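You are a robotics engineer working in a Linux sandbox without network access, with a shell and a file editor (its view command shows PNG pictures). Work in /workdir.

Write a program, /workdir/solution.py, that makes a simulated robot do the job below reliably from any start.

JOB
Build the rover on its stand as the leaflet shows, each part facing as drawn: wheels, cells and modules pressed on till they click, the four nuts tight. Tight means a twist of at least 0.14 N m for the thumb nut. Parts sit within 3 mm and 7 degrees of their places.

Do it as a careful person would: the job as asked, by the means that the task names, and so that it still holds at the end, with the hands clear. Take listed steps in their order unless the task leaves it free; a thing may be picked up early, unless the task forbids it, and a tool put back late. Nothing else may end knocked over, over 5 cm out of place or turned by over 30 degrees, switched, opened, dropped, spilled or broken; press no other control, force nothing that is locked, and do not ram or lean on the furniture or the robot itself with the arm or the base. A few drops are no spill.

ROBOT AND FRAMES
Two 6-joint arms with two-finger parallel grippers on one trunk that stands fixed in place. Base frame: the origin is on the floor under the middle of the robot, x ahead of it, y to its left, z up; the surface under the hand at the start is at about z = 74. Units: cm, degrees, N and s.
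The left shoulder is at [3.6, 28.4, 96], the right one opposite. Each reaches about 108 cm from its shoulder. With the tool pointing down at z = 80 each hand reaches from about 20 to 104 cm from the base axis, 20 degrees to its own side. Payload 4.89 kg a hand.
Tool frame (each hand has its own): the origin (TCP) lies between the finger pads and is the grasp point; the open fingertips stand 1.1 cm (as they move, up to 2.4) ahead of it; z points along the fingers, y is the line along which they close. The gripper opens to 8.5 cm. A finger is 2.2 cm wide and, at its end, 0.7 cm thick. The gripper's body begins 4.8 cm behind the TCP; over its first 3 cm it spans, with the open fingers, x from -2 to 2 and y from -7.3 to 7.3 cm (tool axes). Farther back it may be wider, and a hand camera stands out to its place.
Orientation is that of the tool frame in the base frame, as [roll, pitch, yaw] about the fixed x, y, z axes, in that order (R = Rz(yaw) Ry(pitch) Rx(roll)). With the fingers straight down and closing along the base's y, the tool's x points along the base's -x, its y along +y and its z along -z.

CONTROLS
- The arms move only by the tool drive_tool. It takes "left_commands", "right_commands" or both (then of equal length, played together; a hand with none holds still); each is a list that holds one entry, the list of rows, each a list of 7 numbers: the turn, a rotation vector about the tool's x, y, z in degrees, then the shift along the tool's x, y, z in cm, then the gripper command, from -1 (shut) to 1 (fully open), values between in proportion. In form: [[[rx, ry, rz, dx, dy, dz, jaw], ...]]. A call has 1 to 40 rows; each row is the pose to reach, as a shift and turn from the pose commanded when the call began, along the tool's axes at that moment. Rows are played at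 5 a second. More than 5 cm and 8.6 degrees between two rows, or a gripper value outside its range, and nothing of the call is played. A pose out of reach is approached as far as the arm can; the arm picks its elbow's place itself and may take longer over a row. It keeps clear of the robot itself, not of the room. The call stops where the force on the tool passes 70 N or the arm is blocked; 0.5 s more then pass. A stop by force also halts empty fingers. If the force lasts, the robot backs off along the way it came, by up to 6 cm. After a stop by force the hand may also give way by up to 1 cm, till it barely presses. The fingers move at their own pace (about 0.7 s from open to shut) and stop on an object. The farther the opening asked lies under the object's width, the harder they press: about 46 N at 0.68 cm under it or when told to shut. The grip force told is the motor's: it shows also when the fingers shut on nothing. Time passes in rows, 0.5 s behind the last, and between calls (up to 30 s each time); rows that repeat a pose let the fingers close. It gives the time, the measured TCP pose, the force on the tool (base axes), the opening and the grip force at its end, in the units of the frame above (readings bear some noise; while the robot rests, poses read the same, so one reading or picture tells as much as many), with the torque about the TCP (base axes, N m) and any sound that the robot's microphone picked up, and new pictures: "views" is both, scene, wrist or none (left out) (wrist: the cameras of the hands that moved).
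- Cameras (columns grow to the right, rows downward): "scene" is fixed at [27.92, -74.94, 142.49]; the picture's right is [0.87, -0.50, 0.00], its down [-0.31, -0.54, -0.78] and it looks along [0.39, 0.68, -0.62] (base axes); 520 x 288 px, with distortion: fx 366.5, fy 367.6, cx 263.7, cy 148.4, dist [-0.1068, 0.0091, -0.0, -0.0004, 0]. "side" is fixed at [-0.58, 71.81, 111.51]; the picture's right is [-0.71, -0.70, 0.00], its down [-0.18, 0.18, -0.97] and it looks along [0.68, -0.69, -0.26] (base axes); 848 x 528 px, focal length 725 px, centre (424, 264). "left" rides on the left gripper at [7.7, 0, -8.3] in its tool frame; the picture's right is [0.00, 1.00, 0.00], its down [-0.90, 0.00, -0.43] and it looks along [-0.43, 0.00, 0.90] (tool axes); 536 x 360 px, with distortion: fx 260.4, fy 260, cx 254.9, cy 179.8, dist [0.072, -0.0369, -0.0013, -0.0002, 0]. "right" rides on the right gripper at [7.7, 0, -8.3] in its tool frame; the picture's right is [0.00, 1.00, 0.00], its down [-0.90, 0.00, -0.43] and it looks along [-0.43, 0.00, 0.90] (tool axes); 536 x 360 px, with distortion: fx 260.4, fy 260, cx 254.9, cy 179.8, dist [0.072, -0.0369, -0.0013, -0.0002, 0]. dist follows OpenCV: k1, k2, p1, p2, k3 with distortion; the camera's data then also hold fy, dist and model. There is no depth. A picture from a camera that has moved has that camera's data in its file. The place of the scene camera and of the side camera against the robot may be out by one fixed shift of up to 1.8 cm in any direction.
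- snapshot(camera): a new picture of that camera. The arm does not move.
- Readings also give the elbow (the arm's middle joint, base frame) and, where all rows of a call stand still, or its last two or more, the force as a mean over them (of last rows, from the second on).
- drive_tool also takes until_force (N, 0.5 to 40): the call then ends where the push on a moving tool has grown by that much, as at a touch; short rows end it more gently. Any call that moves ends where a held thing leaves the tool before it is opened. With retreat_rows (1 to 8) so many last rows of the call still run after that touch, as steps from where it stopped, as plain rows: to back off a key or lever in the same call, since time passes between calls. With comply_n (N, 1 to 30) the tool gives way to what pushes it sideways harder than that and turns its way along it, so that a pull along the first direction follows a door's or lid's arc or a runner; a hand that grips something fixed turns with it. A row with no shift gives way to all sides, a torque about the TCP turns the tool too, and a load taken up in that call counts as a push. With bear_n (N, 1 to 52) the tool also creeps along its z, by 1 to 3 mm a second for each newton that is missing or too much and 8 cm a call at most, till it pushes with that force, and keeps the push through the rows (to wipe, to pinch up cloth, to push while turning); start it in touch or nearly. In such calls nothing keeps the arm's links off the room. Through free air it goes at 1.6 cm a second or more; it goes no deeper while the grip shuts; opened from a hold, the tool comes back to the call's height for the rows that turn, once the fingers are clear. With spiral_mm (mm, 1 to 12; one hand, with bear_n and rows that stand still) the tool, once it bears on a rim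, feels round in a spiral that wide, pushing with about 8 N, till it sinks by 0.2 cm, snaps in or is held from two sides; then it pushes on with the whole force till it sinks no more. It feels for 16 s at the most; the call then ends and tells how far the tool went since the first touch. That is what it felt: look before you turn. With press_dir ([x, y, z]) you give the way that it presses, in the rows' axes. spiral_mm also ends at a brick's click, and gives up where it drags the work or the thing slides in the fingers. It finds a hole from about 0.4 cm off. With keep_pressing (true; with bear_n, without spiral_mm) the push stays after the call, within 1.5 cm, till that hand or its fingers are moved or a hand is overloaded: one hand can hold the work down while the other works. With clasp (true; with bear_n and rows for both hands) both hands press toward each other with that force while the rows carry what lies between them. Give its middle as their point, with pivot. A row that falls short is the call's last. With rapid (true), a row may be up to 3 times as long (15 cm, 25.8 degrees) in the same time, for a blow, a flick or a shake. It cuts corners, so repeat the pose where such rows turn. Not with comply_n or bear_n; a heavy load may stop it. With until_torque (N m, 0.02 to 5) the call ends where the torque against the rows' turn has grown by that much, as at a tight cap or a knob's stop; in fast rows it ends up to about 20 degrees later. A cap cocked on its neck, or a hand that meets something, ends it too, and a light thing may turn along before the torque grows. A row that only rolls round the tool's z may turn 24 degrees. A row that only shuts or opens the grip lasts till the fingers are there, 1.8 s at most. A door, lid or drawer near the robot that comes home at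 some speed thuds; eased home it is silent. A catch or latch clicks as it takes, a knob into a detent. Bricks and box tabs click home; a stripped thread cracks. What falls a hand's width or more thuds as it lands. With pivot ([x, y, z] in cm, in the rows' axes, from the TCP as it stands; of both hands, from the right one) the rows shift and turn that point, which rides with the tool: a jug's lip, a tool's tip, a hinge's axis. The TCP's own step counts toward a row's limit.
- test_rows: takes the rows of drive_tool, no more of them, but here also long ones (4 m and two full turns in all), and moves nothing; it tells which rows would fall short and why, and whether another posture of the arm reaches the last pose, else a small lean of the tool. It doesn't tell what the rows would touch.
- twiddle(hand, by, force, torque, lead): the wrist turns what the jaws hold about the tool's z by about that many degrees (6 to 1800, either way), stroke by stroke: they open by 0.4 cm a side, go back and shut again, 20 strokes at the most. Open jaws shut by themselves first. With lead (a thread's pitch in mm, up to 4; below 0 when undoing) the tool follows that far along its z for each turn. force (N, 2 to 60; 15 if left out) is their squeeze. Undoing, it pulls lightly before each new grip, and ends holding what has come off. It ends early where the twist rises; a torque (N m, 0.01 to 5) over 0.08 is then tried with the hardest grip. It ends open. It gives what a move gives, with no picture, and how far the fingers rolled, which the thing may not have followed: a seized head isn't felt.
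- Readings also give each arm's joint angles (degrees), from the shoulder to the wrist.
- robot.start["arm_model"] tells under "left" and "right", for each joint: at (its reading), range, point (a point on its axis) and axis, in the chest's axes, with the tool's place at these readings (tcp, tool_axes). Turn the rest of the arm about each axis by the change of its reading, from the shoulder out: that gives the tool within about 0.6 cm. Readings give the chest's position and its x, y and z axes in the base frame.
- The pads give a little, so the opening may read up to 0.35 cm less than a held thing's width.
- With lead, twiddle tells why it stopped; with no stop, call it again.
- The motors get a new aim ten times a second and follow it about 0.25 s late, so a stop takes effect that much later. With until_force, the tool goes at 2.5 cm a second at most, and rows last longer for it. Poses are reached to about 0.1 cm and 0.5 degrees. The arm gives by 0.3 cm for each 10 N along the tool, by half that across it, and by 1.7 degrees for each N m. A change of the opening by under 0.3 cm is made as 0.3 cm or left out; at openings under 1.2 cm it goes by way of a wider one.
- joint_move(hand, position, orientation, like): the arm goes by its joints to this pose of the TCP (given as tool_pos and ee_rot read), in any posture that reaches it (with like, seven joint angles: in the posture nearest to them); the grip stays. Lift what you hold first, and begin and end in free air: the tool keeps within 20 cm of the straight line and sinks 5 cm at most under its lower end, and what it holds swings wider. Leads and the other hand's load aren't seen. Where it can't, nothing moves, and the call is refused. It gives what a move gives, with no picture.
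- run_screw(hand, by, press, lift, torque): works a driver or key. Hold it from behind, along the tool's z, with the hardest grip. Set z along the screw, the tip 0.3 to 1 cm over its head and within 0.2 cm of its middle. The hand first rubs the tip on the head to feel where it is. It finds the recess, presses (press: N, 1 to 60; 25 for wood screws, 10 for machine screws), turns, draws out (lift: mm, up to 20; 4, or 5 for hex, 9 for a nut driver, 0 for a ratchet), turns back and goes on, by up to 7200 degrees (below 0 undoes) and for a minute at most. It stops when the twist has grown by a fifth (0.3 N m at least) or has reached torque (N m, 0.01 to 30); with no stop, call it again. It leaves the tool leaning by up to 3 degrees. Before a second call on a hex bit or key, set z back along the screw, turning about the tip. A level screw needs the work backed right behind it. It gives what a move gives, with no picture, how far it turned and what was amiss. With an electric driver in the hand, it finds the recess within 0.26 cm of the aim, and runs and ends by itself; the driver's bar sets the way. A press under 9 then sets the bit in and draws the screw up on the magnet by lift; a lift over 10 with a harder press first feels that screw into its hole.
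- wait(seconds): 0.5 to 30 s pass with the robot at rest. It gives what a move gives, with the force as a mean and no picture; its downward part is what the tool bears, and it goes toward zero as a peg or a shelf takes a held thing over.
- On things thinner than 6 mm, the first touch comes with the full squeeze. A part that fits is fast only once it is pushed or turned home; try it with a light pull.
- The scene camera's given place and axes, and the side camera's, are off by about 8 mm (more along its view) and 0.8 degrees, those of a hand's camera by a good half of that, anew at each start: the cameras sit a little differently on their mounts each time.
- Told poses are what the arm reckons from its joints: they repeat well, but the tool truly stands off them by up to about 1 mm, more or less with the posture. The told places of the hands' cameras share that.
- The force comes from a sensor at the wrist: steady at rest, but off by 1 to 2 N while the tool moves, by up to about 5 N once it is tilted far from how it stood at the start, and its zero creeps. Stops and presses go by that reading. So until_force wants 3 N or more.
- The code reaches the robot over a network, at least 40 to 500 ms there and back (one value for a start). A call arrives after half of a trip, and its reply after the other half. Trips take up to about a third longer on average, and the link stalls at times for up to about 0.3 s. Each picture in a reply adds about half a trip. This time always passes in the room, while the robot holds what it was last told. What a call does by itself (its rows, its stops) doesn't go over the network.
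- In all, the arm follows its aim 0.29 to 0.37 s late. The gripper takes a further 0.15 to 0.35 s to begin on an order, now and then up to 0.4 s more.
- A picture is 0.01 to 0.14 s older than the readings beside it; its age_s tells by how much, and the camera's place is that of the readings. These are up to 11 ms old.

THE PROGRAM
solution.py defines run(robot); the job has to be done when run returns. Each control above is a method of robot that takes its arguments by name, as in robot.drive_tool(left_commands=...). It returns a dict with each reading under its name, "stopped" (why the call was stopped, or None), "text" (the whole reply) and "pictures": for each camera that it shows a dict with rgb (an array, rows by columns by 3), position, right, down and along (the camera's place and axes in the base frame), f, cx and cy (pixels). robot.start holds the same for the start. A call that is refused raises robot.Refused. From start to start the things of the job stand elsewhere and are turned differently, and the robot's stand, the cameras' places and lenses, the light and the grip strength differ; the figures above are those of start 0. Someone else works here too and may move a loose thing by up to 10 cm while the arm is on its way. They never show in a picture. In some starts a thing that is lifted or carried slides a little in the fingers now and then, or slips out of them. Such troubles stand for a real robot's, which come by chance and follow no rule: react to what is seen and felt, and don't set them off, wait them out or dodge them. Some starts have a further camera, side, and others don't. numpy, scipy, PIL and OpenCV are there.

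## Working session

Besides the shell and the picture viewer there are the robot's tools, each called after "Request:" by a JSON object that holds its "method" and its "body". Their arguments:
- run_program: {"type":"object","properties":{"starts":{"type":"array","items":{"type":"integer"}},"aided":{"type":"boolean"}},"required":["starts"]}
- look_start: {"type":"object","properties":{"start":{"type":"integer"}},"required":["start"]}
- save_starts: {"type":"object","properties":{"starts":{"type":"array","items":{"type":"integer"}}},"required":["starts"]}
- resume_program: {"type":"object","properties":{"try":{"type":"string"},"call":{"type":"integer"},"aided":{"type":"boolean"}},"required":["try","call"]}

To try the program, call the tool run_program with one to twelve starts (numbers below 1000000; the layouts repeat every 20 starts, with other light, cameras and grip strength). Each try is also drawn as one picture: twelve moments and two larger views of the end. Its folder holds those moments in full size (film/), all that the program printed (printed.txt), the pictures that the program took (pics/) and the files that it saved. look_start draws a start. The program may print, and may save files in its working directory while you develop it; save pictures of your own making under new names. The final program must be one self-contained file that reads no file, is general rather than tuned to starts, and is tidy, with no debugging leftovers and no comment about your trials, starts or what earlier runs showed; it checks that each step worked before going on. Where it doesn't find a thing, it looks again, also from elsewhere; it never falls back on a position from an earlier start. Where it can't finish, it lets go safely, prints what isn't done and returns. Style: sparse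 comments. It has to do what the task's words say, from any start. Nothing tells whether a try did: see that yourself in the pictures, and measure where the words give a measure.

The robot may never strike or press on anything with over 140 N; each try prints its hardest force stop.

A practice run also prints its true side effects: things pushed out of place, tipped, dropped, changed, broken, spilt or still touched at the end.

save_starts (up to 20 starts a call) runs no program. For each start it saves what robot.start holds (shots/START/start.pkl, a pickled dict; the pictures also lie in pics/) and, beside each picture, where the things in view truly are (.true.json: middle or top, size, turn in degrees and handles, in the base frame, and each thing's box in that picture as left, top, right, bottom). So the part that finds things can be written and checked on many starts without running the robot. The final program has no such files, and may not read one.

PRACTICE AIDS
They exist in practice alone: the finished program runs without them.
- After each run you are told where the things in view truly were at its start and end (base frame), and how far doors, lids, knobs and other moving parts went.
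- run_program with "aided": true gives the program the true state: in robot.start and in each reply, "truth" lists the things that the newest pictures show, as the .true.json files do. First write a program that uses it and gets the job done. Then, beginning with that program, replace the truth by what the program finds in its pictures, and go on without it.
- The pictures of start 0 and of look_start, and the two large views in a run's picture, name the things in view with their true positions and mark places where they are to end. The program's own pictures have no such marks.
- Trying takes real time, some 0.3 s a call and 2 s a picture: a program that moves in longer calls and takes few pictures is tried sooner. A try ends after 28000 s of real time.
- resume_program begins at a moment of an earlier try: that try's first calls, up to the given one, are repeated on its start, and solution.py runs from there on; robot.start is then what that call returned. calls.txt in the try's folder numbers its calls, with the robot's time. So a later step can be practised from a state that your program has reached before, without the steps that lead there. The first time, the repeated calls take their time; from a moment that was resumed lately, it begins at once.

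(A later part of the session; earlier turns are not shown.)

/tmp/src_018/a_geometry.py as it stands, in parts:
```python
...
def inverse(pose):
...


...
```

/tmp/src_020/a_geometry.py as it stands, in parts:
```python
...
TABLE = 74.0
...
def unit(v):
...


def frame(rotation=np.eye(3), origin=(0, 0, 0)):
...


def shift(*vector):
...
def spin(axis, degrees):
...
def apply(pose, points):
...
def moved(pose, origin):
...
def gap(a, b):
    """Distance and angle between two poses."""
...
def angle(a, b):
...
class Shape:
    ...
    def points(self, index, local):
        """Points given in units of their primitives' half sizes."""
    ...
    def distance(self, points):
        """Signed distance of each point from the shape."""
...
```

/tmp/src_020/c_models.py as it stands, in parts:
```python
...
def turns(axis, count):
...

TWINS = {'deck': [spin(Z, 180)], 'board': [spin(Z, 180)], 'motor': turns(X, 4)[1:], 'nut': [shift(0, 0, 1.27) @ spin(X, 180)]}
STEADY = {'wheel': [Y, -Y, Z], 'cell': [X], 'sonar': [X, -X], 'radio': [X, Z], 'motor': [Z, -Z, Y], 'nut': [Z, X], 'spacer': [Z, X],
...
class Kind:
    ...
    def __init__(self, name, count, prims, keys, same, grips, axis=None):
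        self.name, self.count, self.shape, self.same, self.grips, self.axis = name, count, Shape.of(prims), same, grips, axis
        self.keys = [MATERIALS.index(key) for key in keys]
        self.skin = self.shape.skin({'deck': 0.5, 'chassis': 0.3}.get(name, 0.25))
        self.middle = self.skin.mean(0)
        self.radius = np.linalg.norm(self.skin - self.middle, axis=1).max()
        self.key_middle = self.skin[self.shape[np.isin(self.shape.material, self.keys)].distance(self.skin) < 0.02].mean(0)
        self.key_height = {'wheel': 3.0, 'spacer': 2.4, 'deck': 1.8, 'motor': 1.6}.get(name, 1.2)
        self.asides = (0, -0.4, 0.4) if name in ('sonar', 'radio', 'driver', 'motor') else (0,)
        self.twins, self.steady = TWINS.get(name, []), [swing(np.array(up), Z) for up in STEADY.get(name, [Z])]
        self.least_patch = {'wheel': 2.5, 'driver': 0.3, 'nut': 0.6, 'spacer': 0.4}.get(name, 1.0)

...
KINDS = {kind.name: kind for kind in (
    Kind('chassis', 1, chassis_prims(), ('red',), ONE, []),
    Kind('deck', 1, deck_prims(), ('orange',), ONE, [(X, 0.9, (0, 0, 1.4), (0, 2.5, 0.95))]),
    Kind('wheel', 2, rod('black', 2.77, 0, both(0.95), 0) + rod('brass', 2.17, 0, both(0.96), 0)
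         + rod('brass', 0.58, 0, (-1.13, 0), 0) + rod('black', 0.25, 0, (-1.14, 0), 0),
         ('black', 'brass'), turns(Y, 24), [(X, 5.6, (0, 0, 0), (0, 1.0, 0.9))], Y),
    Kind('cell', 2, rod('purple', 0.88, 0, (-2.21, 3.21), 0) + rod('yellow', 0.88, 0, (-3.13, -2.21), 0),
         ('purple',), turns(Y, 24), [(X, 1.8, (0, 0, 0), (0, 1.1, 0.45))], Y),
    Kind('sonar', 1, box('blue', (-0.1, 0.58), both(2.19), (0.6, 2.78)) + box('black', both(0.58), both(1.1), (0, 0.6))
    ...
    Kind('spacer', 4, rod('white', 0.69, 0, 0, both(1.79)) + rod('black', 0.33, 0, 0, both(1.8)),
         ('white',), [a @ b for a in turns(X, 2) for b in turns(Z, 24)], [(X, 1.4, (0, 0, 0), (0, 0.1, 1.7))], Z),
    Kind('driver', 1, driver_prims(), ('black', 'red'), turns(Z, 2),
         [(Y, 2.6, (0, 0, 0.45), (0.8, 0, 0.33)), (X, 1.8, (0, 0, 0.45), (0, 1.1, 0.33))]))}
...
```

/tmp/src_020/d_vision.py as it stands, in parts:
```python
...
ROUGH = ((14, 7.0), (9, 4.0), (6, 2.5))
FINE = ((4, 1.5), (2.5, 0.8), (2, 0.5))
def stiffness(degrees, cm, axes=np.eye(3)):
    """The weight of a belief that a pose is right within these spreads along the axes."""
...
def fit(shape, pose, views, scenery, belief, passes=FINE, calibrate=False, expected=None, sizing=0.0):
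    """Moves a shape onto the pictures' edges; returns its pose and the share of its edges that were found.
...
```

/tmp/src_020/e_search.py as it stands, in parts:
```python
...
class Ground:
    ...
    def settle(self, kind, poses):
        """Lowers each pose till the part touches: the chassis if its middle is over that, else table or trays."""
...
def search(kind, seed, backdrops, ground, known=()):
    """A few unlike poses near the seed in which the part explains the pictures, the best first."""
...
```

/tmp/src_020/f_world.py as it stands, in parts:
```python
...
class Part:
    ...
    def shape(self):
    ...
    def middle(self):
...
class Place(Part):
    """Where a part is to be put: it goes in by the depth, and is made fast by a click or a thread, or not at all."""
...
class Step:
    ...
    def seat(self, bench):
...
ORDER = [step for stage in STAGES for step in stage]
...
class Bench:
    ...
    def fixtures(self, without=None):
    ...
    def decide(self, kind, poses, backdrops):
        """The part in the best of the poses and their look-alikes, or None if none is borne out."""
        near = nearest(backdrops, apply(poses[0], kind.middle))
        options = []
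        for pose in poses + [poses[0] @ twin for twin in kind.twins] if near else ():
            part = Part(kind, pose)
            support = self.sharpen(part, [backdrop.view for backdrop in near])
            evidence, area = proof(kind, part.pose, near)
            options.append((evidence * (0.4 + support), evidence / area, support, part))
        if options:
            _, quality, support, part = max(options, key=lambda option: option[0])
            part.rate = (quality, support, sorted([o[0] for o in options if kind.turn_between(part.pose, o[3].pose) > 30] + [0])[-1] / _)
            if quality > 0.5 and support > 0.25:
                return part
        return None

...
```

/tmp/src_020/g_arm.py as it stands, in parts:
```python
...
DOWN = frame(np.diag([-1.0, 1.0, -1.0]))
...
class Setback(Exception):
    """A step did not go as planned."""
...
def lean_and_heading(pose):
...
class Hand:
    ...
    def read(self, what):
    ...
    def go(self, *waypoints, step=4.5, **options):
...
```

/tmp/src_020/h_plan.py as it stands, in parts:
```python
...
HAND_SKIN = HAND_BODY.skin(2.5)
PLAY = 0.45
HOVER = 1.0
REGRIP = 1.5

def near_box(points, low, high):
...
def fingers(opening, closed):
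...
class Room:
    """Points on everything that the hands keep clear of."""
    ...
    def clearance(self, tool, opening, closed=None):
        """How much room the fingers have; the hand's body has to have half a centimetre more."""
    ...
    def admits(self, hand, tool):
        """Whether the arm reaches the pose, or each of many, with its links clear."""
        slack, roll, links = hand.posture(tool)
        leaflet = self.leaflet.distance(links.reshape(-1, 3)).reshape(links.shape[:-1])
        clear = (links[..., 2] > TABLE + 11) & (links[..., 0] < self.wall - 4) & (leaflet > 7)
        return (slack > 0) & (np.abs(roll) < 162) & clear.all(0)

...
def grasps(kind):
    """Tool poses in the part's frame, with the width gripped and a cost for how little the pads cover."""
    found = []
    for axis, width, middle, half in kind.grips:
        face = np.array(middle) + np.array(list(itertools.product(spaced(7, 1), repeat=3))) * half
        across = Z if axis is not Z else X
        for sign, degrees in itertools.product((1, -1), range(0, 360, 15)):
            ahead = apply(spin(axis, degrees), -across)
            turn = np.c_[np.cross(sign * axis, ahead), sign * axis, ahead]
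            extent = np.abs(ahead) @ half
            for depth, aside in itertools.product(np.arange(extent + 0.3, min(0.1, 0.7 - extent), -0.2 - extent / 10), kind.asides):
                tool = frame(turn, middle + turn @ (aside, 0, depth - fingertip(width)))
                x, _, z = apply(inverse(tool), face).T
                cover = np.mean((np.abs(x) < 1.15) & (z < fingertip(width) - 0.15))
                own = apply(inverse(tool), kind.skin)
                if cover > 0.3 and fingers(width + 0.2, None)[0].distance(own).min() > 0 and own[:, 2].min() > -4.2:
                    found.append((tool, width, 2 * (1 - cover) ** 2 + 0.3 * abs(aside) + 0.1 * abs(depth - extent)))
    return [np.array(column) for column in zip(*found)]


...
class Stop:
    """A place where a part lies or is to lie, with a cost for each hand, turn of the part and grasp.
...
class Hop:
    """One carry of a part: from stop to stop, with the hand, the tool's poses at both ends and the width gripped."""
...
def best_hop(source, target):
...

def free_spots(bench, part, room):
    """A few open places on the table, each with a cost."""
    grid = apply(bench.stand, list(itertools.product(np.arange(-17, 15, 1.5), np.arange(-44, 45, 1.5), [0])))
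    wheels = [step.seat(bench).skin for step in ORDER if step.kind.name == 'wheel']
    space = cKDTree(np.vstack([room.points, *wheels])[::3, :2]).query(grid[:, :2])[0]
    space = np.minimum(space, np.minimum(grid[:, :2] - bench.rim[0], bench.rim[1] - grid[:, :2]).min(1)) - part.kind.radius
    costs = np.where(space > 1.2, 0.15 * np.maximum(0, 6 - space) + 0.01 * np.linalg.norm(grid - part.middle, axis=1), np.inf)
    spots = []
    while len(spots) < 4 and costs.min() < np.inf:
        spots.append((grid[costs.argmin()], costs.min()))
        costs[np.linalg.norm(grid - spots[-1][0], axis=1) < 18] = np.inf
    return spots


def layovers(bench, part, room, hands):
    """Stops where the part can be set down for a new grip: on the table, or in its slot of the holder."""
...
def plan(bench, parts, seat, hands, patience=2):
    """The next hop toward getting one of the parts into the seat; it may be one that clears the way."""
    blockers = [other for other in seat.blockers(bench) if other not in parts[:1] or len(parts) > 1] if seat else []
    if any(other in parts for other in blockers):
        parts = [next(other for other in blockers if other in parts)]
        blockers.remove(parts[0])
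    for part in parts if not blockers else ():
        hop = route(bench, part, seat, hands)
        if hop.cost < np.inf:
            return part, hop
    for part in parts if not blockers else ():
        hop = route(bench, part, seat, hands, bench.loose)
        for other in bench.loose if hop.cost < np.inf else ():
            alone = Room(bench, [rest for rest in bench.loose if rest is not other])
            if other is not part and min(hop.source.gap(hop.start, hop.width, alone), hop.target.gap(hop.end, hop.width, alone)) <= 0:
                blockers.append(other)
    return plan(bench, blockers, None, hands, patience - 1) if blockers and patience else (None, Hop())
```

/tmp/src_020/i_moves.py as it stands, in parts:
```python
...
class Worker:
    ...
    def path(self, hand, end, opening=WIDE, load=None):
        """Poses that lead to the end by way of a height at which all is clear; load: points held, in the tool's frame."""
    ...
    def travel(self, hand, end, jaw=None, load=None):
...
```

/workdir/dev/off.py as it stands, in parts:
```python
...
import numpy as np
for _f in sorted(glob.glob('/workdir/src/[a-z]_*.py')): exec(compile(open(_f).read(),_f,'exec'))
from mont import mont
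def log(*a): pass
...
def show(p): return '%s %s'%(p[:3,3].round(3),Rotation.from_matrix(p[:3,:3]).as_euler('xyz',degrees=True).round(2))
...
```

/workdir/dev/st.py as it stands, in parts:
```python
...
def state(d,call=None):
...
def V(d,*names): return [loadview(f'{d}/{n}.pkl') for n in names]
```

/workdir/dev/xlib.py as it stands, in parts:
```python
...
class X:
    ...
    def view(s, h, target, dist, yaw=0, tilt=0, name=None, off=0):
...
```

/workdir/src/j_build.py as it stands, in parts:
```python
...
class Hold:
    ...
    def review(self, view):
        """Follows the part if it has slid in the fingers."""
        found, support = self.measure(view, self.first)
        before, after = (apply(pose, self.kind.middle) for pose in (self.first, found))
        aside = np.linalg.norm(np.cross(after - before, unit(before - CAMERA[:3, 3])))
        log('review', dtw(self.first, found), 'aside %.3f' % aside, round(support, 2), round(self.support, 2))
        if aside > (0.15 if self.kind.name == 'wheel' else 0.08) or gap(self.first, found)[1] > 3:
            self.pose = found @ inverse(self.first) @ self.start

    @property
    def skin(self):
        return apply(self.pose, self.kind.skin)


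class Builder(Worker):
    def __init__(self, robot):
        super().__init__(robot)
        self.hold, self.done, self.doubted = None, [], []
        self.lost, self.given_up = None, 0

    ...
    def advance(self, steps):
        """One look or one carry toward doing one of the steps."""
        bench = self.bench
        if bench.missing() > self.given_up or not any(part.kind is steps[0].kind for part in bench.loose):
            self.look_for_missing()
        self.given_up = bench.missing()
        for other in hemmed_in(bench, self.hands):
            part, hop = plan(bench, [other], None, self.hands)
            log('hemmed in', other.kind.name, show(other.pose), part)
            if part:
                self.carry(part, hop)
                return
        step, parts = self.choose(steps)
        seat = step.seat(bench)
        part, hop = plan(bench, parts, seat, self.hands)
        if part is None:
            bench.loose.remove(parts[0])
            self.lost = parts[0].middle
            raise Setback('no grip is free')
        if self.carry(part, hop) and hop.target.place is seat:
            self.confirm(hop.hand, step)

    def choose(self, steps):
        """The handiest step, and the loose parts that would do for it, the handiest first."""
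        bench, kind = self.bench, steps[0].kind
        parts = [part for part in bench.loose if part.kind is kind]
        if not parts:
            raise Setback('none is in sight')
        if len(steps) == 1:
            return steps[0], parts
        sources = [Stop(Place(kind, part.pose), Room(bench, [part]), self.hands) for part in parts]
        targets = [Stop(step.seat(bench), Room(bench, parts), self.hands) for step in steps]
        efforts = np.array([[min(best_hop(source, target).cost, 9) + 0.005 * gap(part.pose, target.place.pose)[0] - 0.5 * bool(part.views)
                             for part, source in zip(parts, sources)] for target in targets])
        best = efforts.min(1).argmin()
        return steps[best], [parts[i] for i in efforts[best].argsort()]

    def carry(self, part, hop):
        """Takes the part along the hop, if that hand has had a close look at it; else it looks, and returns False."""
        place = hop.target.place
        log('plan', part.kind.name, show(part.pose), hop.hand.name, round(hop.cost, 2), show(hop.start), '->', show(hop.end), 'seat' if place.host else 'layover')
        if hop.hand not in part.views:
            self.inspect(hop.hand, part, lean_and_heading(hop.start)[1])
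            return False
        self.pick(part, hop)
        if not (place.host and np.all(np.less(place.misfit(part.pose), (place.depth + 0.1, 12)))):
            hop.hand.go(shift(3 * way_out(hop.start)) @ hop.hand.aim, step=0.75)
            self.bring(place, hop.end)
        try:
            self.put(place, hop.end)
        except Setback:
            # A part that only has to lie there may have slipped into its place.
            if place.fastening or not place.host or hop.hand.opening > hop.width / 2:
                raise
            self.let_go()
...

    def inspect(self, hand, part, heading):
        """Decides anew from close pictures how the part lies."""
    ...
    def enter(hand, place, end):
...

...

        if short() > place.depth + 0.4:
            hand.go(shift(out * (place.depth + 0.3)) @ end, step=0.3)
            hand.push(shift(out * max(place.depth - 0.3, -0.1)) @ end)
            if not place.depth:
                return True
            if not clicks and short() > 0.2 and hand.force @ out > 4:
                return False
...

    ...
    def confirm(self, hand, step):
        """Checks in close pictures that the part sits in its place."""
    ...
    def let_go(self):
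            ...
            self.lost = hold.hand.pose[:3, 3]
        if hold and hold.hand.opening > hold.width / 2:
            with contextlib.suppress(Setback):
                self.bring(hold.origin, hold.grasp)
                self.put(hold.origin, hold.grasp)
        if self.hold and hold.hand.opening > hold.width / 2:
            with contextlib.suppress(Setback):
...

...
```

```bash
cd /workdir/dev; cat > t16.py <<'E'
from st import *
from multiprocessing import Pool
def nums(s): return np.array([float(x) for x in re.findall(r'-?\d+\.?\d*(?:e-?\d+)?',s)])
def cases(lo):
  for d in sorted(glob.glob('/workdir/runs/0[12][0-9]_start*')):
    if not os.path.exists(d+'/log.txt') or int(d.split('/')[-1][:3])<lo: continue
    kind=None; first=False
    for l in open(d+'/log.txt'):
        m=re.search(r'\] plan (\w+)',l) or re.search(r'\] inspected (\w+)',l)
        if m: kind=m.group(1)
        m=re.search(r'look \w+ (v\d+)',l)
        if m: v=m.group(1)
        if '] hold' in l: first=True; hv=v; n=nums(l.split('] hold')[1]); pose=frame(Rotation.from_euler('xyz',n[3:6],degrees=True).as_matrix(),n[:3]); call=int(l[1:].split()[0])
        if '] review' in l and first:
            first=False; yield d,kind,hv,v,pose,call
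def one(c):
    d,kind,hv,v,pose,call=c
    a,b=V(d,hv,v); w=state(d,call); k=KINDS[kind]
    sc=[w.bench.fixtures(),w.bench.leaflet]
    def measure(view,pose,degrees=(0.3,4,0.3),cm=(0.2,0.02,0.2),passes=ROUGH[2:]+FINE):
        found,support=fit(k.shape,view.tool@pose,[view],sc,stiffness(degrees,cm,view.tool[:3,:3]),passes)
        return inverse(view.tool)@found,support
    first,s0=measure(a,pose)
    down=unit(-(a.tool[2,:3]+b.tool[2,:3])*(1,0,1))
    out=[]
    for s in (0,0.3,0.6,0.9):
        f,s1=measure(b,shift(s*down)@first)
        m=apply(f,k.middle)-apply(first,k.middle)
        out.append((s1,m@down,np.cross(m,down)[1],gap(f,first)[1]))
    return d.split('/')[-1],kind,hv,v,s0,np.array(out)
if __name__=='__main__':
    R=Pool(4).map(one,list(cases(19)),4); pickle.dump(R,open('t16.pkl','wb'))
    print(len(R))
    for d,kind,hv,v,s0,o in R:
        i=o[:,0].argmax()
        if abs(o[i,1])>0.17 or o[i,0]<0.6*s0: print(d,kind,hv,v,'%.2f'%s0,' | '.join('%.2f %.2f %.2f %.0f'%tuple(r) for r in o))
E
nproc; time OMP_NUM_THREADS=1 python3 t16.py
```

```text
2
295
019_start0 wheel v059 v060 0.30 0.05 0.20 0.16 3 | 0.06 0.29 0.12 4 | 0.06 0.68 0.22 2 | 0.03 0.94 0.15 4
019_start0 spacer v139 v140 0.20 0.21 0.12 -0.07 0 | 0.21 0.24 0.02 1 | 0.12 0.57 0.07 2 | 0.03 0.95 -0.07 2
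019_start1 spacer v131 v132 0.36 0.26 0.02 0.02 2 | 0.27 0.20 0.15 1 | 0.05 0.53 0.05 1 | 0.06 0.94 -0.11 2
019_start2 driver v022 v023 0.40 0.27 0.20 0.08 1 | 0.30 0.26 0.14 1 | 0.14 0.68 0.06 5 | 0.08 1.01 0.23 1
019_start2 motor v034 v035 0.46 0.46 0.24 0.01 5 | 0.46 0.25 0.02 5 | 0.46 0.26 0.02 5 | 0.24 0.48 -0.10 1
019_start2 spacer v041 v042 0.15 0.14 0.12 0.09 0 | 0.24 0.34 0.12 3 | 0.07 0.61 0.03 1 | 0.05 0.99 -0.10 0
019_start3 cell v136 v137 0.33 0.41 -0.20 -0.11 4 | 0.34 -0.05 -0.03 0 | 0.29 0.10 0.02 1 | 0.05 0.67 -0.07 4
019_start3 spacer v195 v196 0.14 0.19 0.09 0.08 1 | 0.21 0.22 0.17 1 | 0.02 0.53 0.08 1 | 0.05 1.02 -0.09 2
019_start3 spacer v211 v212 0.30 0.25 0.09 0.02 0 | 0.26 0.21 0.11 0 | 0.05 0.58 0.00 1 | 0.05 0.90 -0.04 2
019_start4 spacer v105 v106 0.23 0.10 0.05 0.05 1 | 0.13 0.20 0.07 1 | 0.04 0.53 0.05 1 | 0.01 0.94 -0.05 0
019_start4 cell v144 v145 0.32 0.37 -0.21 -0.15 5 | 0.37 -0.21 -0.15 5 | 0.29 0.05 -0.06 2 | 0.18 0.42 0.11 4
019_start4 spacer v229 v230 0.18 0.16 -0.12 -0.08 1 | 0.25 0.29 0.15 1 | 0.16 0.51 0.17 3 | 0.03 0.93 0.00 1
019_start4 spacer v290 v291 0.19 0.22 0.18 0.11 3 | 0.07 0.27 0.01 1 | 0.04 0.58 0.04 2 | 0.07 0.95 -0.03 2
019_start5 spacer v116 v117 0.26 0.31 -0.17 -0.06 3 | 0.23 0.21 0.07 6 | 0.11 0.52 0.03 3 | 0.05 0.97 -0.05 2
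019_start6 radio v024 v025 0.40 0.37 0.16 0.12 0 | 0.38 0.21 0.18 0 | 0.20 0.49 -0.04 4 | 0.17 0.79 0.13 1
019_start6 spacer v086 v087 0.29 0.37 -0.18 -0.01 3 | 0.18 0.20 0.17 5 | 0.06 0.60 -0.10 1 | 0.09 0.92 -0.01 2
019_start6 spacer v152 v153 0.19 0.25 0.08 -0.00 2 | 0.26 0.20 0.10 2 | 0.02 0.56 0.02 1 | 0.07 0.96 -0.07 3
019_start7 spacer v145 v146 0.15 0.25 0.09 0.04 3 | 0.27 0.22 0.08 1 | 0.14 0.47 0.16 1 | 0.03 0.90 -0.07 2
019_start7 spacer v222 v223 0.23 0.24 0.01 -0.06 1 | 0.24 0.32 0.04 3 | 0.10 0.53 0.08 0 | 0.05 0.95 -0.03 0
020_start10 spacer v094 v095 0.21 0.29 0.17 0.11 0 | 0.30 0.21 0.14 0 | 0.06 0.49 0.19 2 | 0.05 0.86 0.06 1
020_start10 driver v166 v167 0.58 0.32 0.34 0.27 0 | 0.34 0.37 0.29 0 | 0.08 0.63 0.07 0 | 0.05 0.78 0.01 5
020_start12 board v036 v037 0.35 0.01 -0.04 0.03 0 | 0.01 0.28 0.06 0 | 0.01 0.64 -0.01 0 | 0.01 0.82 0.05 1
020_start12 spacer v080 v081 0.30 0.42 0.09 0.00 2 | 0.45 0.22 0.08 2 | 0.22 0.46 0.13 0 | 0.05 0.91 0.01 1
020_start12 nut v115 v116 0.33 0.33 0.17 0.02 0 | 0.33 0.22 0.05 0 | 0.30 0.29 0.09 0 | 0.10 0.99 -0.02 2
020_start12 sonar v207 v208 0.48 0.23 0.10 0.03 1 | 0.22 0.10 -0.00 4 | 0.24 0.26 -0.09 7 | 0.12 0.63 0.06 1
020_start13 deck v124 v125 0.47 0.14 -0.28 -0.12 3 | 0.44 0.48 -0.03 0 | 0.44 0.49 -0.03 0 | 0.44 0.49 -0.03 0
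020_start14 spacer v071 v072 0.31 0.34 0.13 0.01 1 | 0.36 0.19 0.07 2 | 0.12 0.53 0.17 2 | 0.07 0.92 0.00 1
020_start14 spacer v085 v086 0.22 0.17 0.07 0.05 0 | 0.21 0.26 0.21 0 | 0.07 0.63 0.03 1 | 0.08 0.90 -0.07 2
020_start14 nut v115 v116 0.35 0.24 0.09 0.07 1 | 0.27 0.20 0.14 1 | 0.11 0.70 -0.09 2 | 0.12 0.92 0.00 0
020_start14 sonar v172 v173 0.30 0.33 0.21 -0.02 5 | 0.34 0.28 0.02 5 | 0.31 0.31 0.01 2 | 0.14 0.92 -0.02 5
020_start14 radio v184 v185 0.28 0.27 0.17 0.12 3 | 0.29 0.20 0.14 3 | 0.17 0.58 -0.17 1 | 0.20 0.87 0.01 0
020_start15 spacer v085 v086 0.25 0.28 0.09 0.03 0 | 0.29 0.23 0.11 1 | 0.07 0.55 0.08 1 | 0.04 0.88 0.13 0
020_start8 sonar v022 v023 0.50 0.54 -0.13 0.02 1 | 0.53 -0.09 0.01 1 | 0.55 0.04 -0.03 2 | 0.60 0.19 -0.11 8
020_start8 cell v076 v077 0.30 0.39 -0.22 -0.15 4 | 0.28 -0.05 -0.05 1 | 0.20 0.01 -0.02 1 | 0.03 0.90 -0.05 1
020_start8 spacer v097 v098 0.20 0.16 0.11 -0.07 0 | 0.21 0.38 0.11 2 | 0.10 0.58 0.12 1 | 0.10 0.89 0.11 1
020_start9 spacer v086 v087 0.29 0.28 0.00 -0.02 0 | 0.34 0.23 0.14 1 | 0.05 0.50 0.10 0 | 0.08 0.89 0.01 0
real	0m21.847s
user	0m41.374s
sys	0m0.587s
```

```bash
cd /workdir/dev; OMP_NUM_THREADS=1 python3 sm.py 020_start10:166 020_start10:167 019_start0:59 019_start0:60 020_start12:207 020_start12:208 019_start2:22 019_start2:23 019_start2:34 019_start2:35 020_start14:172 020_start14:173  -r 100 -c 255 230 -s 400 -n 4
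```

```text
(no output)
```

View /workdir/pics/m.png

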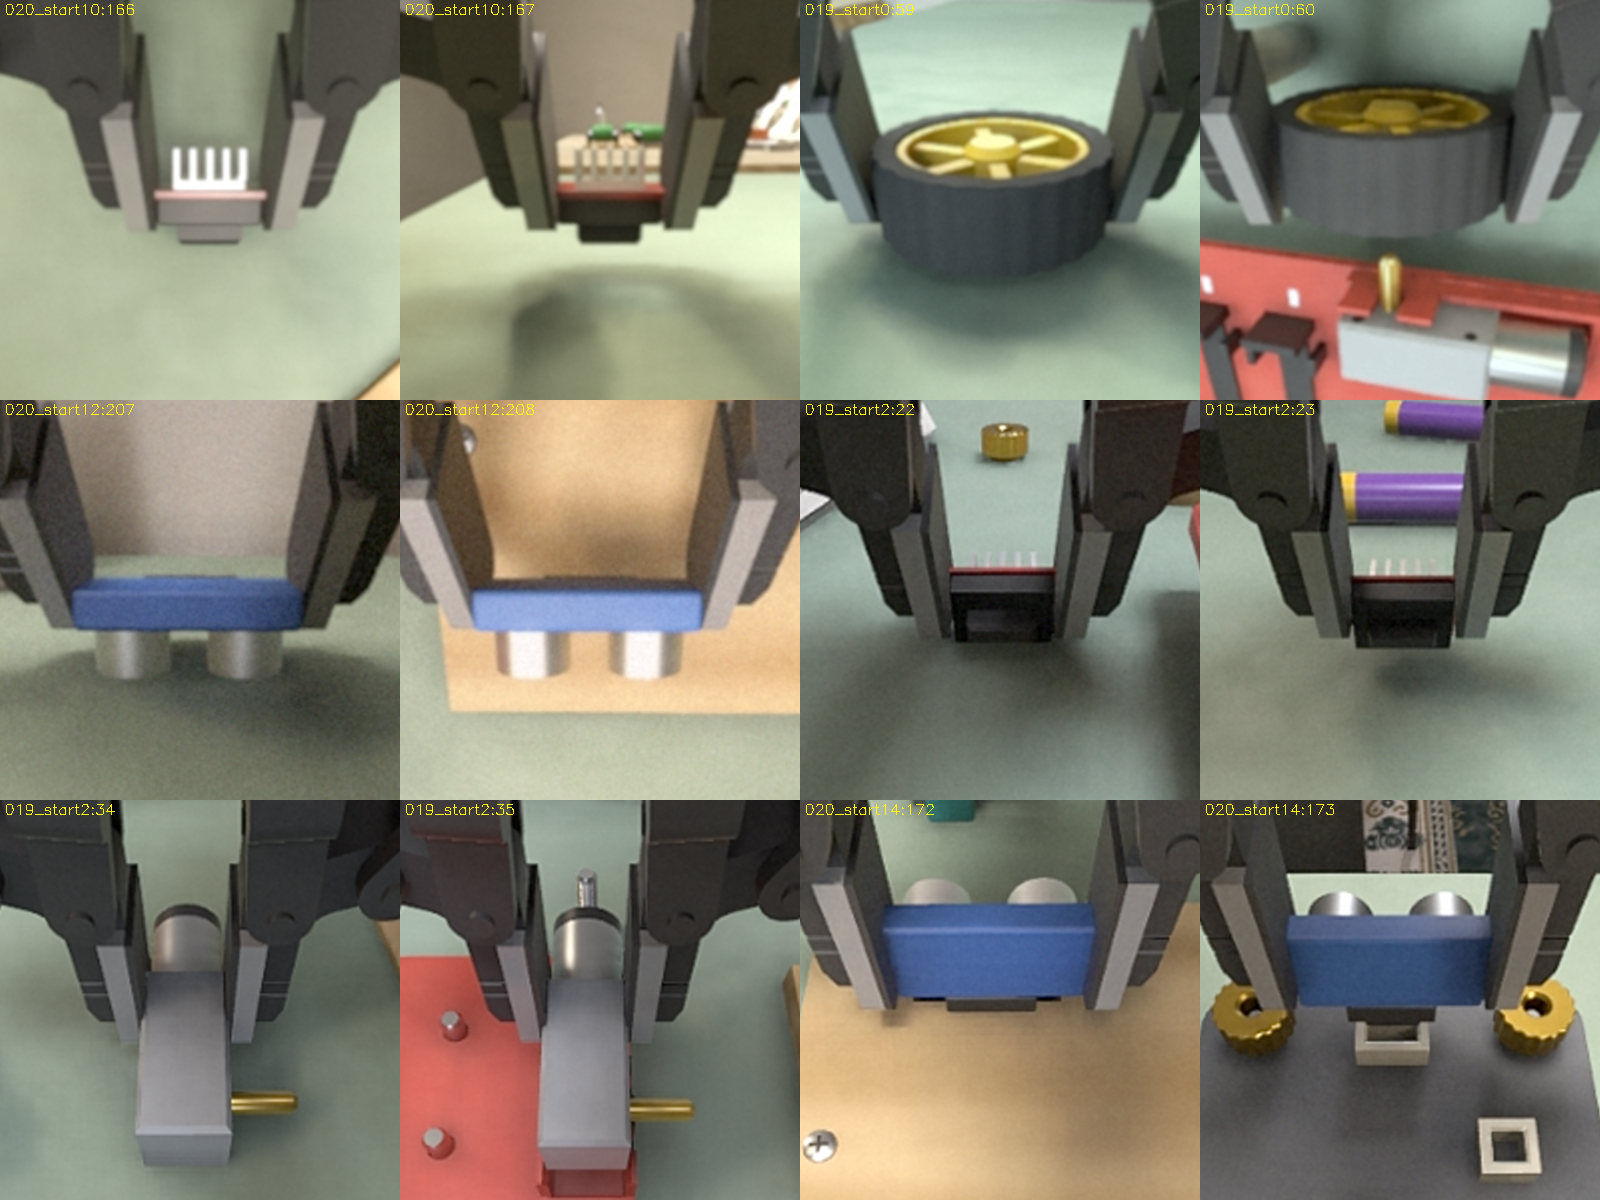

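```bash
cd /workdir/dev; cat > t17.py <<'E'
from st import *
w=state(sys.argv[1],int(sys.argv[2])); b=w.bench; H=w.hands
print(show(b.stand),[(p.kind.name,show(p.pose)) for p in b.loose])
step=next(s for s in ORDER if s not in w.done); seat=step.seat(b); print(seat.kind.name)
for part in b.loose:
  if part.kind is seat.kind:
    room=Room(b,[part]); src=Stop(Place(part.kind,part.pose),room,H); tg=Stop(seat,room,H)
    t=time.time()
    print('src',best_hop(src,src).cost,'tg',best_hop(tg,tg).cost,'direct',best_hop(src,tg).cost,src.checked.sum(),tg.checked.sum(),time.time()-t)
    L=layovers(b,part,room,H)
    print([(round(best_hop(src,l).cost,1),round(best_hop(l,tg).cost,1)) for l in L])
    print(plan(b,[part],seat,H)[1].cost)
E
OMP_NUM_THREADS=1 python3 t17.py 020_start12 470; cd ..; W=250 dev/lg.sh 020_start12 94 124;  W=250 dev/lg.sh 020_start12 458 530
```

```text
[55.032  2.97  73.939] [-0.05 -0.03 -0.02] [('radio', '[ 73.286 -21.01   74.964] [  75.36  -87.54 -141.31]'), ('sonar', '[74.701 -3.363 75.144] [-176.19  -88.57  164.6 ]'), ('driver', '[ 67.913 -21.652  74.769] [ -2.45 -80.12 -39.19]')]
board
[94] inspected board d[0.041 0.018 -0.047] r[-0.26 0.5 -0.06] [55.998 -6.909 74.702] [0.02 0.01 -88.49] [2.66 0.44 0.35]
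[94] plan board [55.998 -6.909 74.702] [0.02 0.01 -88.49] left 0.14 [55.997 -6.909 76.635] [179.98 -0.01 91.51] -> [42.466 -32.023 76.633] [180. 0. 90.] layover
[96] regrasp fit d[0.002 -0.008 0.003] r[-0.04 -0.01 -0.01]
[97] at grasp d[-0.019 -0.004 0.022] r[-0.16 -0.08 0.2]
[99] hold [-0.019 0.008 1.968] [180. 0.89 179.87] pre d[-0.028 -0.009 -0.007] r[-0.07 -1.05 -0.03] free d[-0.014 0. -0.001] r[-0.01 -0.05 -0.01] 0.37
[101] l drive_tool 11 t208 [44.31 -28.56 83.74] F [-1. 0.2 0.5] T [-0.02 -0.13 0.01] w 3.15 g 2.1 | stopped in row 8 (left hand): the held thing left the tool; the commanded pose is now the measured one
[101] SETBACK the left hand stopped in row 8 (left hand): the held thing left the tool
[103] review d[-0.027 0.001 -0.039] r[-0. 0.48 0.] aside 0.049 0.01 0.37
[103] left 1.02 F 0.0 d[-0.022 -0.062 1.017] r[-0.05 0.13 -0.07] False
[109] plan board [56.004 -6.941 74.602] [-0.1 -0.09 -88.57] left 0.14 [56.007 -6.938 76.535] [-179.9 0.09 91.43] -> [42.466 -32.023 76.633] [180. 0. 90.] layover
[113] SETBACK the board is not where it was
[124] LOOKED; missing []
[124] plan wheel [41.236 26.491 77.105] [0.42 0. -179.85] right 0.35 [41.236 26.499 78.136] [-180. -0.42 -89.85] -> [56.551 -4.342 78.738] [179.98 -0.04 -89.96] seat
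[458] realign d[0.032 -0.041 0.001] r[-0. 0.01 0.6] 0.37
[458] CHECK nut d[0.058 -0.007 -0.016] r[0.84 -2.24 -0.01] [0.06 2.39] 0.55 True
[458] SETBACK no grip is free
[467] LOOKED; missing []
[467] SETBACK no grip is free
[476] LOOKED; missing []
[476] plan board [47.144 -20.3 74.717] [0.15 -21.16 -93.24] left 2.6 [47.133 -20.385 77.224] [179.86 -8.84 86.83] -> [43.183 -11.761 77.007] [180. -30. 135.] layover
[481] inspected board d[0.037 0.029 0.012] r[0.51 -0.32 0.46] [47.182 -20.271 74.73] [0.47 -20.64 -92.89] [2.47 0.45 0.39]
[481] SETBACK no grip is free
[492] LOOKED; missing []
[492] SETBACK no grip is free
[501] LOOKED; missing []
[501] SETBACK no grip is free
[510] LOOKED; missing []
[510] SETBACK no grip is free
[519] LOOKED; missing []
[519] plan board [47.149 -20.295 74.699] [0.25 -21.26 -93.37] left 2.62 [47.134 -20.376 77.206] [179.76 -8.74 86.76] -> [43.183 -11.761 77.007] [180. -30. 135.] layover
[524] inspected board d[0.022 0.024 0.085] r[0.41 -0.1 0.49] [47.171 -20.271 74.784] [0.34 -20.84 -92.92] [2.45 0.46 0.39]
[524] plan board [47.171 -20.271 74.784] [0.34 -20.84 -92.92] right 2.68 [47.203 -19.344 77.221] [-159.16 0.32 177.2] -> [59.826 3.023 83.958] [179.98 -0.02 -89.73] seat
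[529] inspected board d[-0.041 -0.014 -0.017] r[-0.26 0. -0.39] [47.13 -20.286 74.768] [0.35 -21.1 -93.32] [2.12 0.39 0.41]
[529] plan board [47.13 -20.286 74.768] [0.35 -21.1 -93.32] left 2.46 [47.111 -20.374 77.275] [179.67 -8.9 86.86] -> [43.183 -11.761 77.007] [180. -30. 135.] layover
```

```bash
cd /workdir; python3 - <<'E'
import re
def sub(f,a,b,n=1):
    s=open(f).read(); assert s.count(a)>=1,(f,a); open(f,'w').write(s.replace(a,b) if n==0 else s.replace(a,b,n))
C,F,G,H,I,J=['src/'+x for x in('c_models.py','f_world.py','g_arm.py','h_plan.py','i_moves.py','j_build.py')]
sub(C,"'nut': [shift(0, 0, 1.27) @ spin(X, 180)]}","'nut': [shift(0, 0, 1.64) @ spin(X, 180)]}")
sub(C,"self.asides = (0, -0.4, 0.4) if name in ('sonar', 'radio', 'driver', 'motor') else (0,)",
 "self.asides = (0, -0.4, 0.4) if name in ('sonar', 'radio', 'driver', 'motor') else (0, -0.4, 0.4, -0.7, 0.7) if name == 'nut' else (0,)")
sub(C,"[(X, 1.8, (0, 0, 0), (0, 1.1, 0.45))], Y),","[(X, 1.8, (0, 0, 0), (0, 1.1, 0.45)), (Y, 6.4, (0, 0.04, 0), (0.6, 0, 0.6))], Y),")
sub(C,"""         ('white',), [a @ b for a in turns(X, 2) for b in turns(Z, 24)], [(X, 1.4, (0, 0, 0), (0, 0.1, 1.7))], Z),""",
"""         ('white',), [a @ b for a in turns(X, 2) for b in turns(Z, 24)],
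         [(X, 1.4, (0, 0, 0), (0, 0.1, 1.7)), (Z, 3.6, (0, 0, 0), (0.5, 0.5, 0))], Z),""")
sub(F,"""            options.append((evidence * (0.4 + support), evidence / area, support, part))
""","""            # A nut's collar hardly shows, but the height of its rim tells which way up it lies.
            sunk = abs((self.ground.settle(kind, part.pose[None].copy())[0] - part.pose)[2, 3]) * (kind.name == 'nut')
            options.append((evidence * (0.4 + support) * (1 - min(sunk, 0.35)), evidence / area, support, part))
""")
sub(H,"""        clear = (links[..., 2] > TABLE + 11) & (links[..., 0] < self.wall - 4) & (leaflet > 7)
""","""        clear = (links[..., 2] > TABLE + 11) & (links[..., 0] < self.wall - 4) & (leaflet > 7) & (hand.side * links[..., 1] > -38)
""")
sub(H,"""        for sign, degrees in itertools.product((1, -1), range(0, 360, 15)):
""","""        for sign, degrees in itertools.product((1, -1), range(0, 1 if axis is kind.axis else 360, 15)):
""")
sub(H,"""def free_spots(bench, part, room):
    \"\"\"A few open places on the table, each with a cost.\"\"\"
    grid = apply(bench.stand, list(itertools.product(np.arange(-17, 15, 1.5), np.arange(-44, 45, 1.5), [0])))
    wheels = [step.seat(bench).skin for step in ORDER if step.kind.name == 'wheel']
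    space = cKDTree(np.vstack([room.points, *wheels])[::3, :2]).query(grid[:, :2])[0]
    space = np.minimum(space, np.minimum(grid[:, :2] - bench.rim[0], bench.rim[1] - grid[:, :2]).min(1)) - part.kind.radius
""","""def open_space(bench, taken, points):
    \"\"\"How far each point is, seen from above, from the taken ones, the wheels' places and the table's rim.\"\"\"
    wheels = [step.seat(bench).skin for step in ORDER if step.kind.name == 'wheel']
    flat = points[..., :2]
    space = cKDTree(np.vstack([taken, *wheels])[::3, :2]).query(flat)[0]
    return np.minimum(space, np.minimum(flat - bench.rim[0], bench.rim[1] - flat).min(-1))


def free_spots(bench, part, room):
    \"\"\"A few open places on the table, each with a cost.\"\"\"
    grid = apply(bench.stand, list(itertools.product(np.arange(-17, 15, 1.5), np.arange(-44, 45, 1.5), [0])))
    space = open_space(bench, room.points, grid) - part.kind.radius
""")
sub(H,'''    """The next hop toward getting one of the parts into the seat; it may be one that clears the way."""''',
 '''    """The part to move next toward getting one of the parts into the seat, and its hop; it may be one that is in the way."""''')
sub(H,"""    return plan(bench, blockers, None, hands, patience - 1) if blockers and patience else (None, Hop())
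""","""    return plan(bench, blockers, None, hands, patience - 1) if blockers and patience else (parts[0], Hop())


def shove(bench, part, hands):
    \"\"\"A push with shut fingers that gives the part more room.\"\"\"
    room, skin = Room(bench, [part]), part.skin[::len(part.skin) // 250 + 1]
    (shape, corners), low, high = fingers(SHUT, None), skin[:, 2].min(), skin[:, 2].max()
    taken = room.points[room.points[:, 2] > low + 0.2]
    near = near_box(taken, skin.min(0) - (9, 9, 1), skin.max(0) + (9, 9, 0.1))
    ways, lengths = np.array([turn[:3, 0] for turn in turns(Z, 24)]), np.arange(0, 8.1, 0.5)
    spaces = open_space(bench, taken, skin + (ways[:, None] * lengths[:, None])[:, :, None]).min(-1).clip(0, 2.5)
    options = []
    for index, (way, space) in enumerate(zip(ways, spaces)):
        gaps = np.array([part.shape.distance(near - length * way).min(initial=1) for length in lengths])
        gains = np.where(np.minimum.accumulate(gaps) > min(gaps[0], 0) - 0.15, space - space[0] - 0.1 * lengths, -1)
        gains[lengths < 2] = -1
        for heading, tilt, lift, aside in itertools.product((0, 90, 180, 270), (0, -25, 25, -50, 50), (0.2, 0.45, 0.7), (0, -0.5, 0.5)):
            if gains.max() > 0:
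                cost = abs(tilt) / 60 + lift + 0.6 * abs(aside) - gains.max()
                options.append((cost, way, lengths[gains.argmax()], spin(Z, 15 * index + heading) @ spin(Y, tilt) @ DOWN, lift, aside))
    for cost, way, length, tool, lift, aside in sorted(options, key=lambda option: option[0]):
        tips = apply(tool, corners)
        tip = tips[tips[:, 2] < tips[:, 2].min() + 0.01].mean(0)
        tool = moved(tool, np.r_[part.middle[:2], low + lift * min(high - low, 2.2)] + aside * np.cross(Z, way) - tip)
        starts = (shift(-back * way) @ tool for back in np.arange(0, 12, 0.2))
        start = next((start for start in starts if shape.distance(apply(inverse(start), skin)).min() > 0.3), tool)
        end = shift((length + 0.3) * way) @ start
        poses = [shift(rise * Z) @ pose for pose in (start, end) for rise in (0, 1.5, 4)]
        poses += [shift(along * way) @ start for along in np.arange(1, length)]
        if all(gap(start, failed)[0] > 1 for failed in bench.failed) and all(room.clearance(pose, SHUT) > 0.12 for pose in poses):
            for hand in sorted(hands, key=lambda hand: -hand.side * start[1, 3]):
                if room.admits(hand, np.array(poses)).all():
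                    return Hop(cost, hand=hand, start=start, end=end)
    return Hop()
""")
sub(H,"PLAY = 0.45\n","PLAY = 0.45\nSHUT = 0.3\n")
sub(J,"""        found, support = self.measure(view, self.first)
""","""        downs = [unit(-tool[2, :3] * (1, 0, 1)) for tool in (self.grasp, view.tool)]
        fits = [self.measure(view, shift(slide * down) @ self.first) for slide in (0.35, 0.7, 1.05) for down in downs]
        found, support = max([self.measure(view, self.first)] + [(pose, 0.6 * support) for pose, support in fits], key=lambda fit: fit[1])
""")
sub(J,"""    @property
    def skin(self):
        return apply(self.pose, self.kind.skin)


class Builder""","""    @property
    def skin(self):
        return apply(self.pose, self.kind.skin)

    @property
    def lasts(self):
        return self.hand.opening > self.width - 0.6 and self.hand.read('grip_force') > 10


class Builder""")
sub(J,"if place.fastening or not place.host or hop.hand.opening > hop.width / 2:","if place.fastening or not place.host or not self.hold or self.hold.lasts:")
sub(J,"if hold and hold.hand.opening > hold.width / 2:\n            with contextlib.suppress(Setback):\n                self.bring","if hold and hold.lasts:\n            with contextlib.suppress(Setback):\n                self.bring")
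sub(J,"if self.hold and hold.hand.opening > hold.width / 2:","if self.hold and hold.lasts:")
sub(J,"""            if part:
                self.carry(part, hop)
                return
        step, parts = self.choose(steps)
        seat = step.seat(bench)
        part, hop = plan(bench, parts, seat, self.hands)
        if part is None:
            bench.loose.remove(parts[0])
            self.lost = parts[0].middle
            raise Setback('no grip is free')
        if self.carry(part, hop) and hop.target.place is seat:
            self.confirm(hop.hand, step)
""","""            if hop.hand:
                self.carry(part, hop)
                return
            if self.loosen(part):
                return
        step, parts = self.choose(steps)
        seat = step.seat(bench)
        part, hop = plan(bench, parts, seat, self.hands)
        if hop.hand:
            if self.carry(part, hop) and hop.target.place is seat:
                self.confirm(hop.hand, step)
        elif not self.loosen(part):
            bench.loose.remove(part)
            self.lost = part.middle
            raise Setback('no grip is free')

    def loosen(self, part):
        \"\"\"One look or one push toward freeing a part that can't be gripped; returns False if no push would help.\"\"\"
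        bench, push = self.bench, shove(self.bench, part, self.hands)
        hand = push.hand
        log('shove', part.kind.name, show(part.pose), *((hand.name, round(push.cost, 2), show(push.start), '->', show(push.end)) if hand else ()))
        if hand is None:
            return False
        if hand not in part.views:
            self.inspect(hand, part, lean_and_heading(push.start)[1])
            return True
        bench.failed.append(push.start)
        self.travel(hand, shift(0, 0, 4) @ push.start, jaw=SHUT)
        bench.loose.remove(part)
        self.lost, self.given_up = part.middle, 0
        if hand.go(push.start, step=0.5, until_force=5):
            raise Setback('the fingers met something')
        hand.go(push.end, step=0.3, until_force=8)
        self.lost = self.lost + (hand.pose - push.start)[:3, 3]
        back = shift(0.4 * unit((push.start - push.end)[:3, 3])) @ hand.aim
        hand.go(back, shift(0, 0, 4) @ back, step=0.75)
        return True
""")
sub(J,"""        efforts = np.array([[min(best_hop(source, target).cost, 9) + 0.005 * gap(part.pose, target.place.pose)[0] - 0.5 * bool(part.views)
                             for part, source in zip(parts, sources)] for target in targets])
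""","""        distances = np.array([[gap(part.pose, target.place.pose)[0] for part in parts] for target in targets])
        efforts = np.array([[min(best_hop(source, target).cost, 9) - 0.5 * bool(part.views) for part, source in zip(parts, sources)]
                            for target in targets]) + 0.005 * distances - 9 * (distances < 1.5)
""")
sub(J,"""            hand.go(shift(out * (place.depth + 0.3)) @ end, step=0.3)
            hand.push(shift(out * max(place.depth - 0.3, -0.1)) @ end)
            if not place.depth:
                return True
""","""            touched = hand.go(shift(out * (place.depth + 0.3)) @ end, step=0.3, until_force=7)
            if not place.depth:
                return touched or hand.push(shift(-0.1 * out) @ end, until_force=7) or True
            hand.push(shift(out * (place.depth - 0.3)) @ end, until_force=12)
""")
E
sed -n 1,233p src/a_geometry.py | grep -n "def \|^class \|^import\|^from" ; sed -n '/def distance/,/return/p' src/a_geometry.py
```

```text
6:import contextlib
7:import copy
8:import functools
9:import itertools
10:import re
12:import cv2
13:import numpy as np
14:from numpy.linalg import inv as inverse
15:from scipy.sparse.csgraph import dijkstra
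16:from scipy.spatial import ConvexHull, cKDTree
17:from scipy.spatial.transform import Rotation
26:def unit(v):
30:def frame(rotation=np.eye(3), origin=(0, 0, 0)):
36:def shift(*vector):
40:def spin(axis, degrees):
44:def apply(pose, points):
48:def moved(pose, origin):
52:def twisted(pose, twist):
57:def twist_between(start, end):
61:def gap(a, b):
67:def angle(a, b):
71:def swing(source, target):
79:def spaced(length, step):
85:def box(material, xs, ys, zs):
90:def rod(material, radius, xs, ys, zs):
99:def both(half, middle=0.0):
103:def plate(material, half_x, half_y, radius, zs):
110:def walls(material, xs, ys, zs, thickness):
117:class Shape:
120:    def __init__(self, round_, centre, axes, half, material):
124:    def of(cls, prims):
128:    def union(cls, shapes):
131:    def columns(self):
134:    def __len__(self):
137:    def __getitem__(self, chosen):
140:    def at(self, pose):
143:    def points(self, index, local):
147:    def distance(self, points):
157:    def cast(self, eye, rays):
190:    def creases(self, step):
206:    def outlines(self, eye, step):
217:    def skin(self, step):
    def distance(self, points):
        """Signed distance of each point from the shape."""
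        local = np.abs((points[None] - self.centre[:, None]) @ self.axes)
        out = local - self.half[:, None]
        out[self.round, :, 0] = np.hypot(local[self.round, :, 0], local[self.round, :, 1]) - self.half[self.round, :1]
        out[self.round, :, 1] = -1e3
        beyond = np.maximum(out, 0)
        deepest = np.maximum(np.maximum(out[..., 0], out[..., 1]), out[..., 2])
        return (np.sqrt(np.einsum('mni,mni->mn', beyond, beyond)) + np.minimum(deepest, 0)).min(0)
```

```bash
cd /workdir; cat > dev/ed.py <<'E'
def sub(f,a,b,n=1):
    s=open(f).read(); assert s.count(a)>=1,(f,a); open(f,'w').write(s.replace(a,b) if n==0 else s.replace(a,b,n))
A,C,D,E,F,G,H,I,J=['/workdir/src/'+x for x in('a_geometry.py','c_models.py','d_vision.py','e_search.py','f_world.py','g_arm.py','h_plan.py','i_moves.py','j_build.py')]
E
cd dev; python3 - <<'E'
from ed import *
sub(J,"""            touched = hand.go(shift(out * (place.depth + 0.3)) @ end, step=0.3, until_force=7)
            if not place.depth:
                return touched or hand.push(shift(-0.1 * out) @ end, until_force=7) or True
            hand.push(shift(out * (place.depth - 0.3)) @ end, until_force=12)
""","""            if not hand.go(shift(out * (place.depth + 0.3)) @ end, step=0.3, until_force=7):
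                hand.push(shift(out * max(place.depth - 0.3, -0.1)) @ end, until_force=15 if place.depth else 7)
            if not place.depth:
                return True
""")
sub(J,"self.lost, self.given_up = part.middle, 0","self.lost = part.middle")
E
cat > t18.py <<'E'
from st import *
def chain(b,part,seat,H):
    txt=[]; t=time.time()
    for n in range(8):
        p,h=plan(b,[part],seat,H)
        if not h.hand:
            t0=time.time(); s=shove(b,p,H)
            if not s.hand: txt.append('NONE'); break
            d=(s.end-s.start)[:3,3]; txt.append('shove %s %s tilt %d z%.1f %.1fs'%(p.kind.name,d[:2].round(1),angle(s.start[:3,2],-Z),s.start[2,3],time.time()-t0)); p.pose=shift(d-0.3*unit(d))@p.pose; continue
        pl=h.target.place
        txt.append('%s%s%.1f(%d/%d)%s'%('' if p is part else '['+p.kind.name+']',h.hand.name[0],h.cost,angle(h.start[:3,2],-Z),angle(h.end[:3,2],-Z),'' if pl is seat else 'slot' if pl.depth else 'tab'))
        if pl is seat: break
        p.pose=pl.pose
    return ' > '.join(txt)+' %.0fs'%(time.time()-t)
if __name__=='__main__':
    print({k.name:len(grasps(k)[0]) for k in KINDS.values() if k.grips})
    w=state('020_start9',451); b=w.bench; step=next(s for s in ORDER if s not in w.done)
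    n=Part(KINDS['nut'],shift(48.54,2.18,75.27)@spin(X,180)); b.loose.append(n); print(chain(b,n,step.seat(b),w.hands))
    w=state('020_start12',470); b=w.bench; step=next(s for s in ORDER if s not in w.done)
    n=Part(KINDS['board'],frame(Rotation.from_euler('xyz',[0.47,-20.64,-92.89],degrees=True).as_matrix(),(47.182,-20.271,74.73))); b.loose.append(n); print(chain(b,n,step.seat(b),w.hands))
    w=state('020_start15',455); b=w.bench; step=next(s for s in ORDER if s not in w.done)
    n=next(p for p in b.loose if p.kind.name=='driver'); p0=n.pose; print(chain(b,n,step.seat(b),w.hands))
    w=state('020_start15',42); b=w.bench;
    n=next(p for p in b.loose if p.kind.name=='driver'); print(chain(b,n,None,w.hands)[:200])
    w=state('020_start14',399); print([show(p.pose) for p in w.bench.loose if p.kind.name=='nut'])
E
OMP_NUM_THREADS=1 python3 t18.py
```

```text
{'deck': 56, 'wheel': 280, 'cell': 260, 'sonar': 688, 'radio': 756, 'board': 488, 'motor': 1396, 'nut': 700, 'spacer': 258, 'driver': 1348}
NONE 4s
shove board [-1.8  6.6] tilt 0 z76.8 0.3s > l0.4(5/15) 1sTraceback (most recent call last):
  File "/workdir/dev/t18.py", line 22, in <module>
    n=next(p for p in b.loose if p.kind.name=='driver'); p0=n.pose; print(chain(b,n,step.seat(b),w.hands))
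StopIteration
```

```bash
cd /workdir/dev; cat > t19.py <<'E'
from t18 import *
w=state('020_start9',451); b=w.bench; H=w.hands; k=KINDS['nut']
G=grasps(k)
for name,pose in (('down',shift(45,20,75.27)@spin(X,180)),('rim',shift(45,20,75.06)@spin(Y,90)),('up',shift(45,20,74))):
    st=Stop(Place(k,pose),Room(b),H); ok=np.isfinite(st.bounds).any(0)
    ang=np.degrees(np.arctan2(G[0][:,:3,2]@np.cross(X,Z),-G[0][:,2,2])).round()
    print(name,{int(a):round(float(G[2][ok&(ang==a)].min()),2) for a in np.unique(ang[ok])})
E
OMP_NUM_THREADS=1 python3 t19.py
```

```text
down {-180: 0.39, -165: 0.47, 165: 0.47}
rim {-135: 0.13, -120: 0.01, -105: 0.01, -90: 0.03, -75: 0.01, -60: 0.01, -45: 0.13, -30: 0.13, 30: 0.13, 45: 0.13, 60: 0.01, 75: 0.01, 90: 0.03, 105: 0.01, 120: 0.01, 135: 0.13}
up {-60: 0.22, -45: 0.22, -30: 0.22, -15: 0.13, 0: 0.05, 15: 0.13, 30: 0.22, 45: 0.22, 60: 0.22}
```

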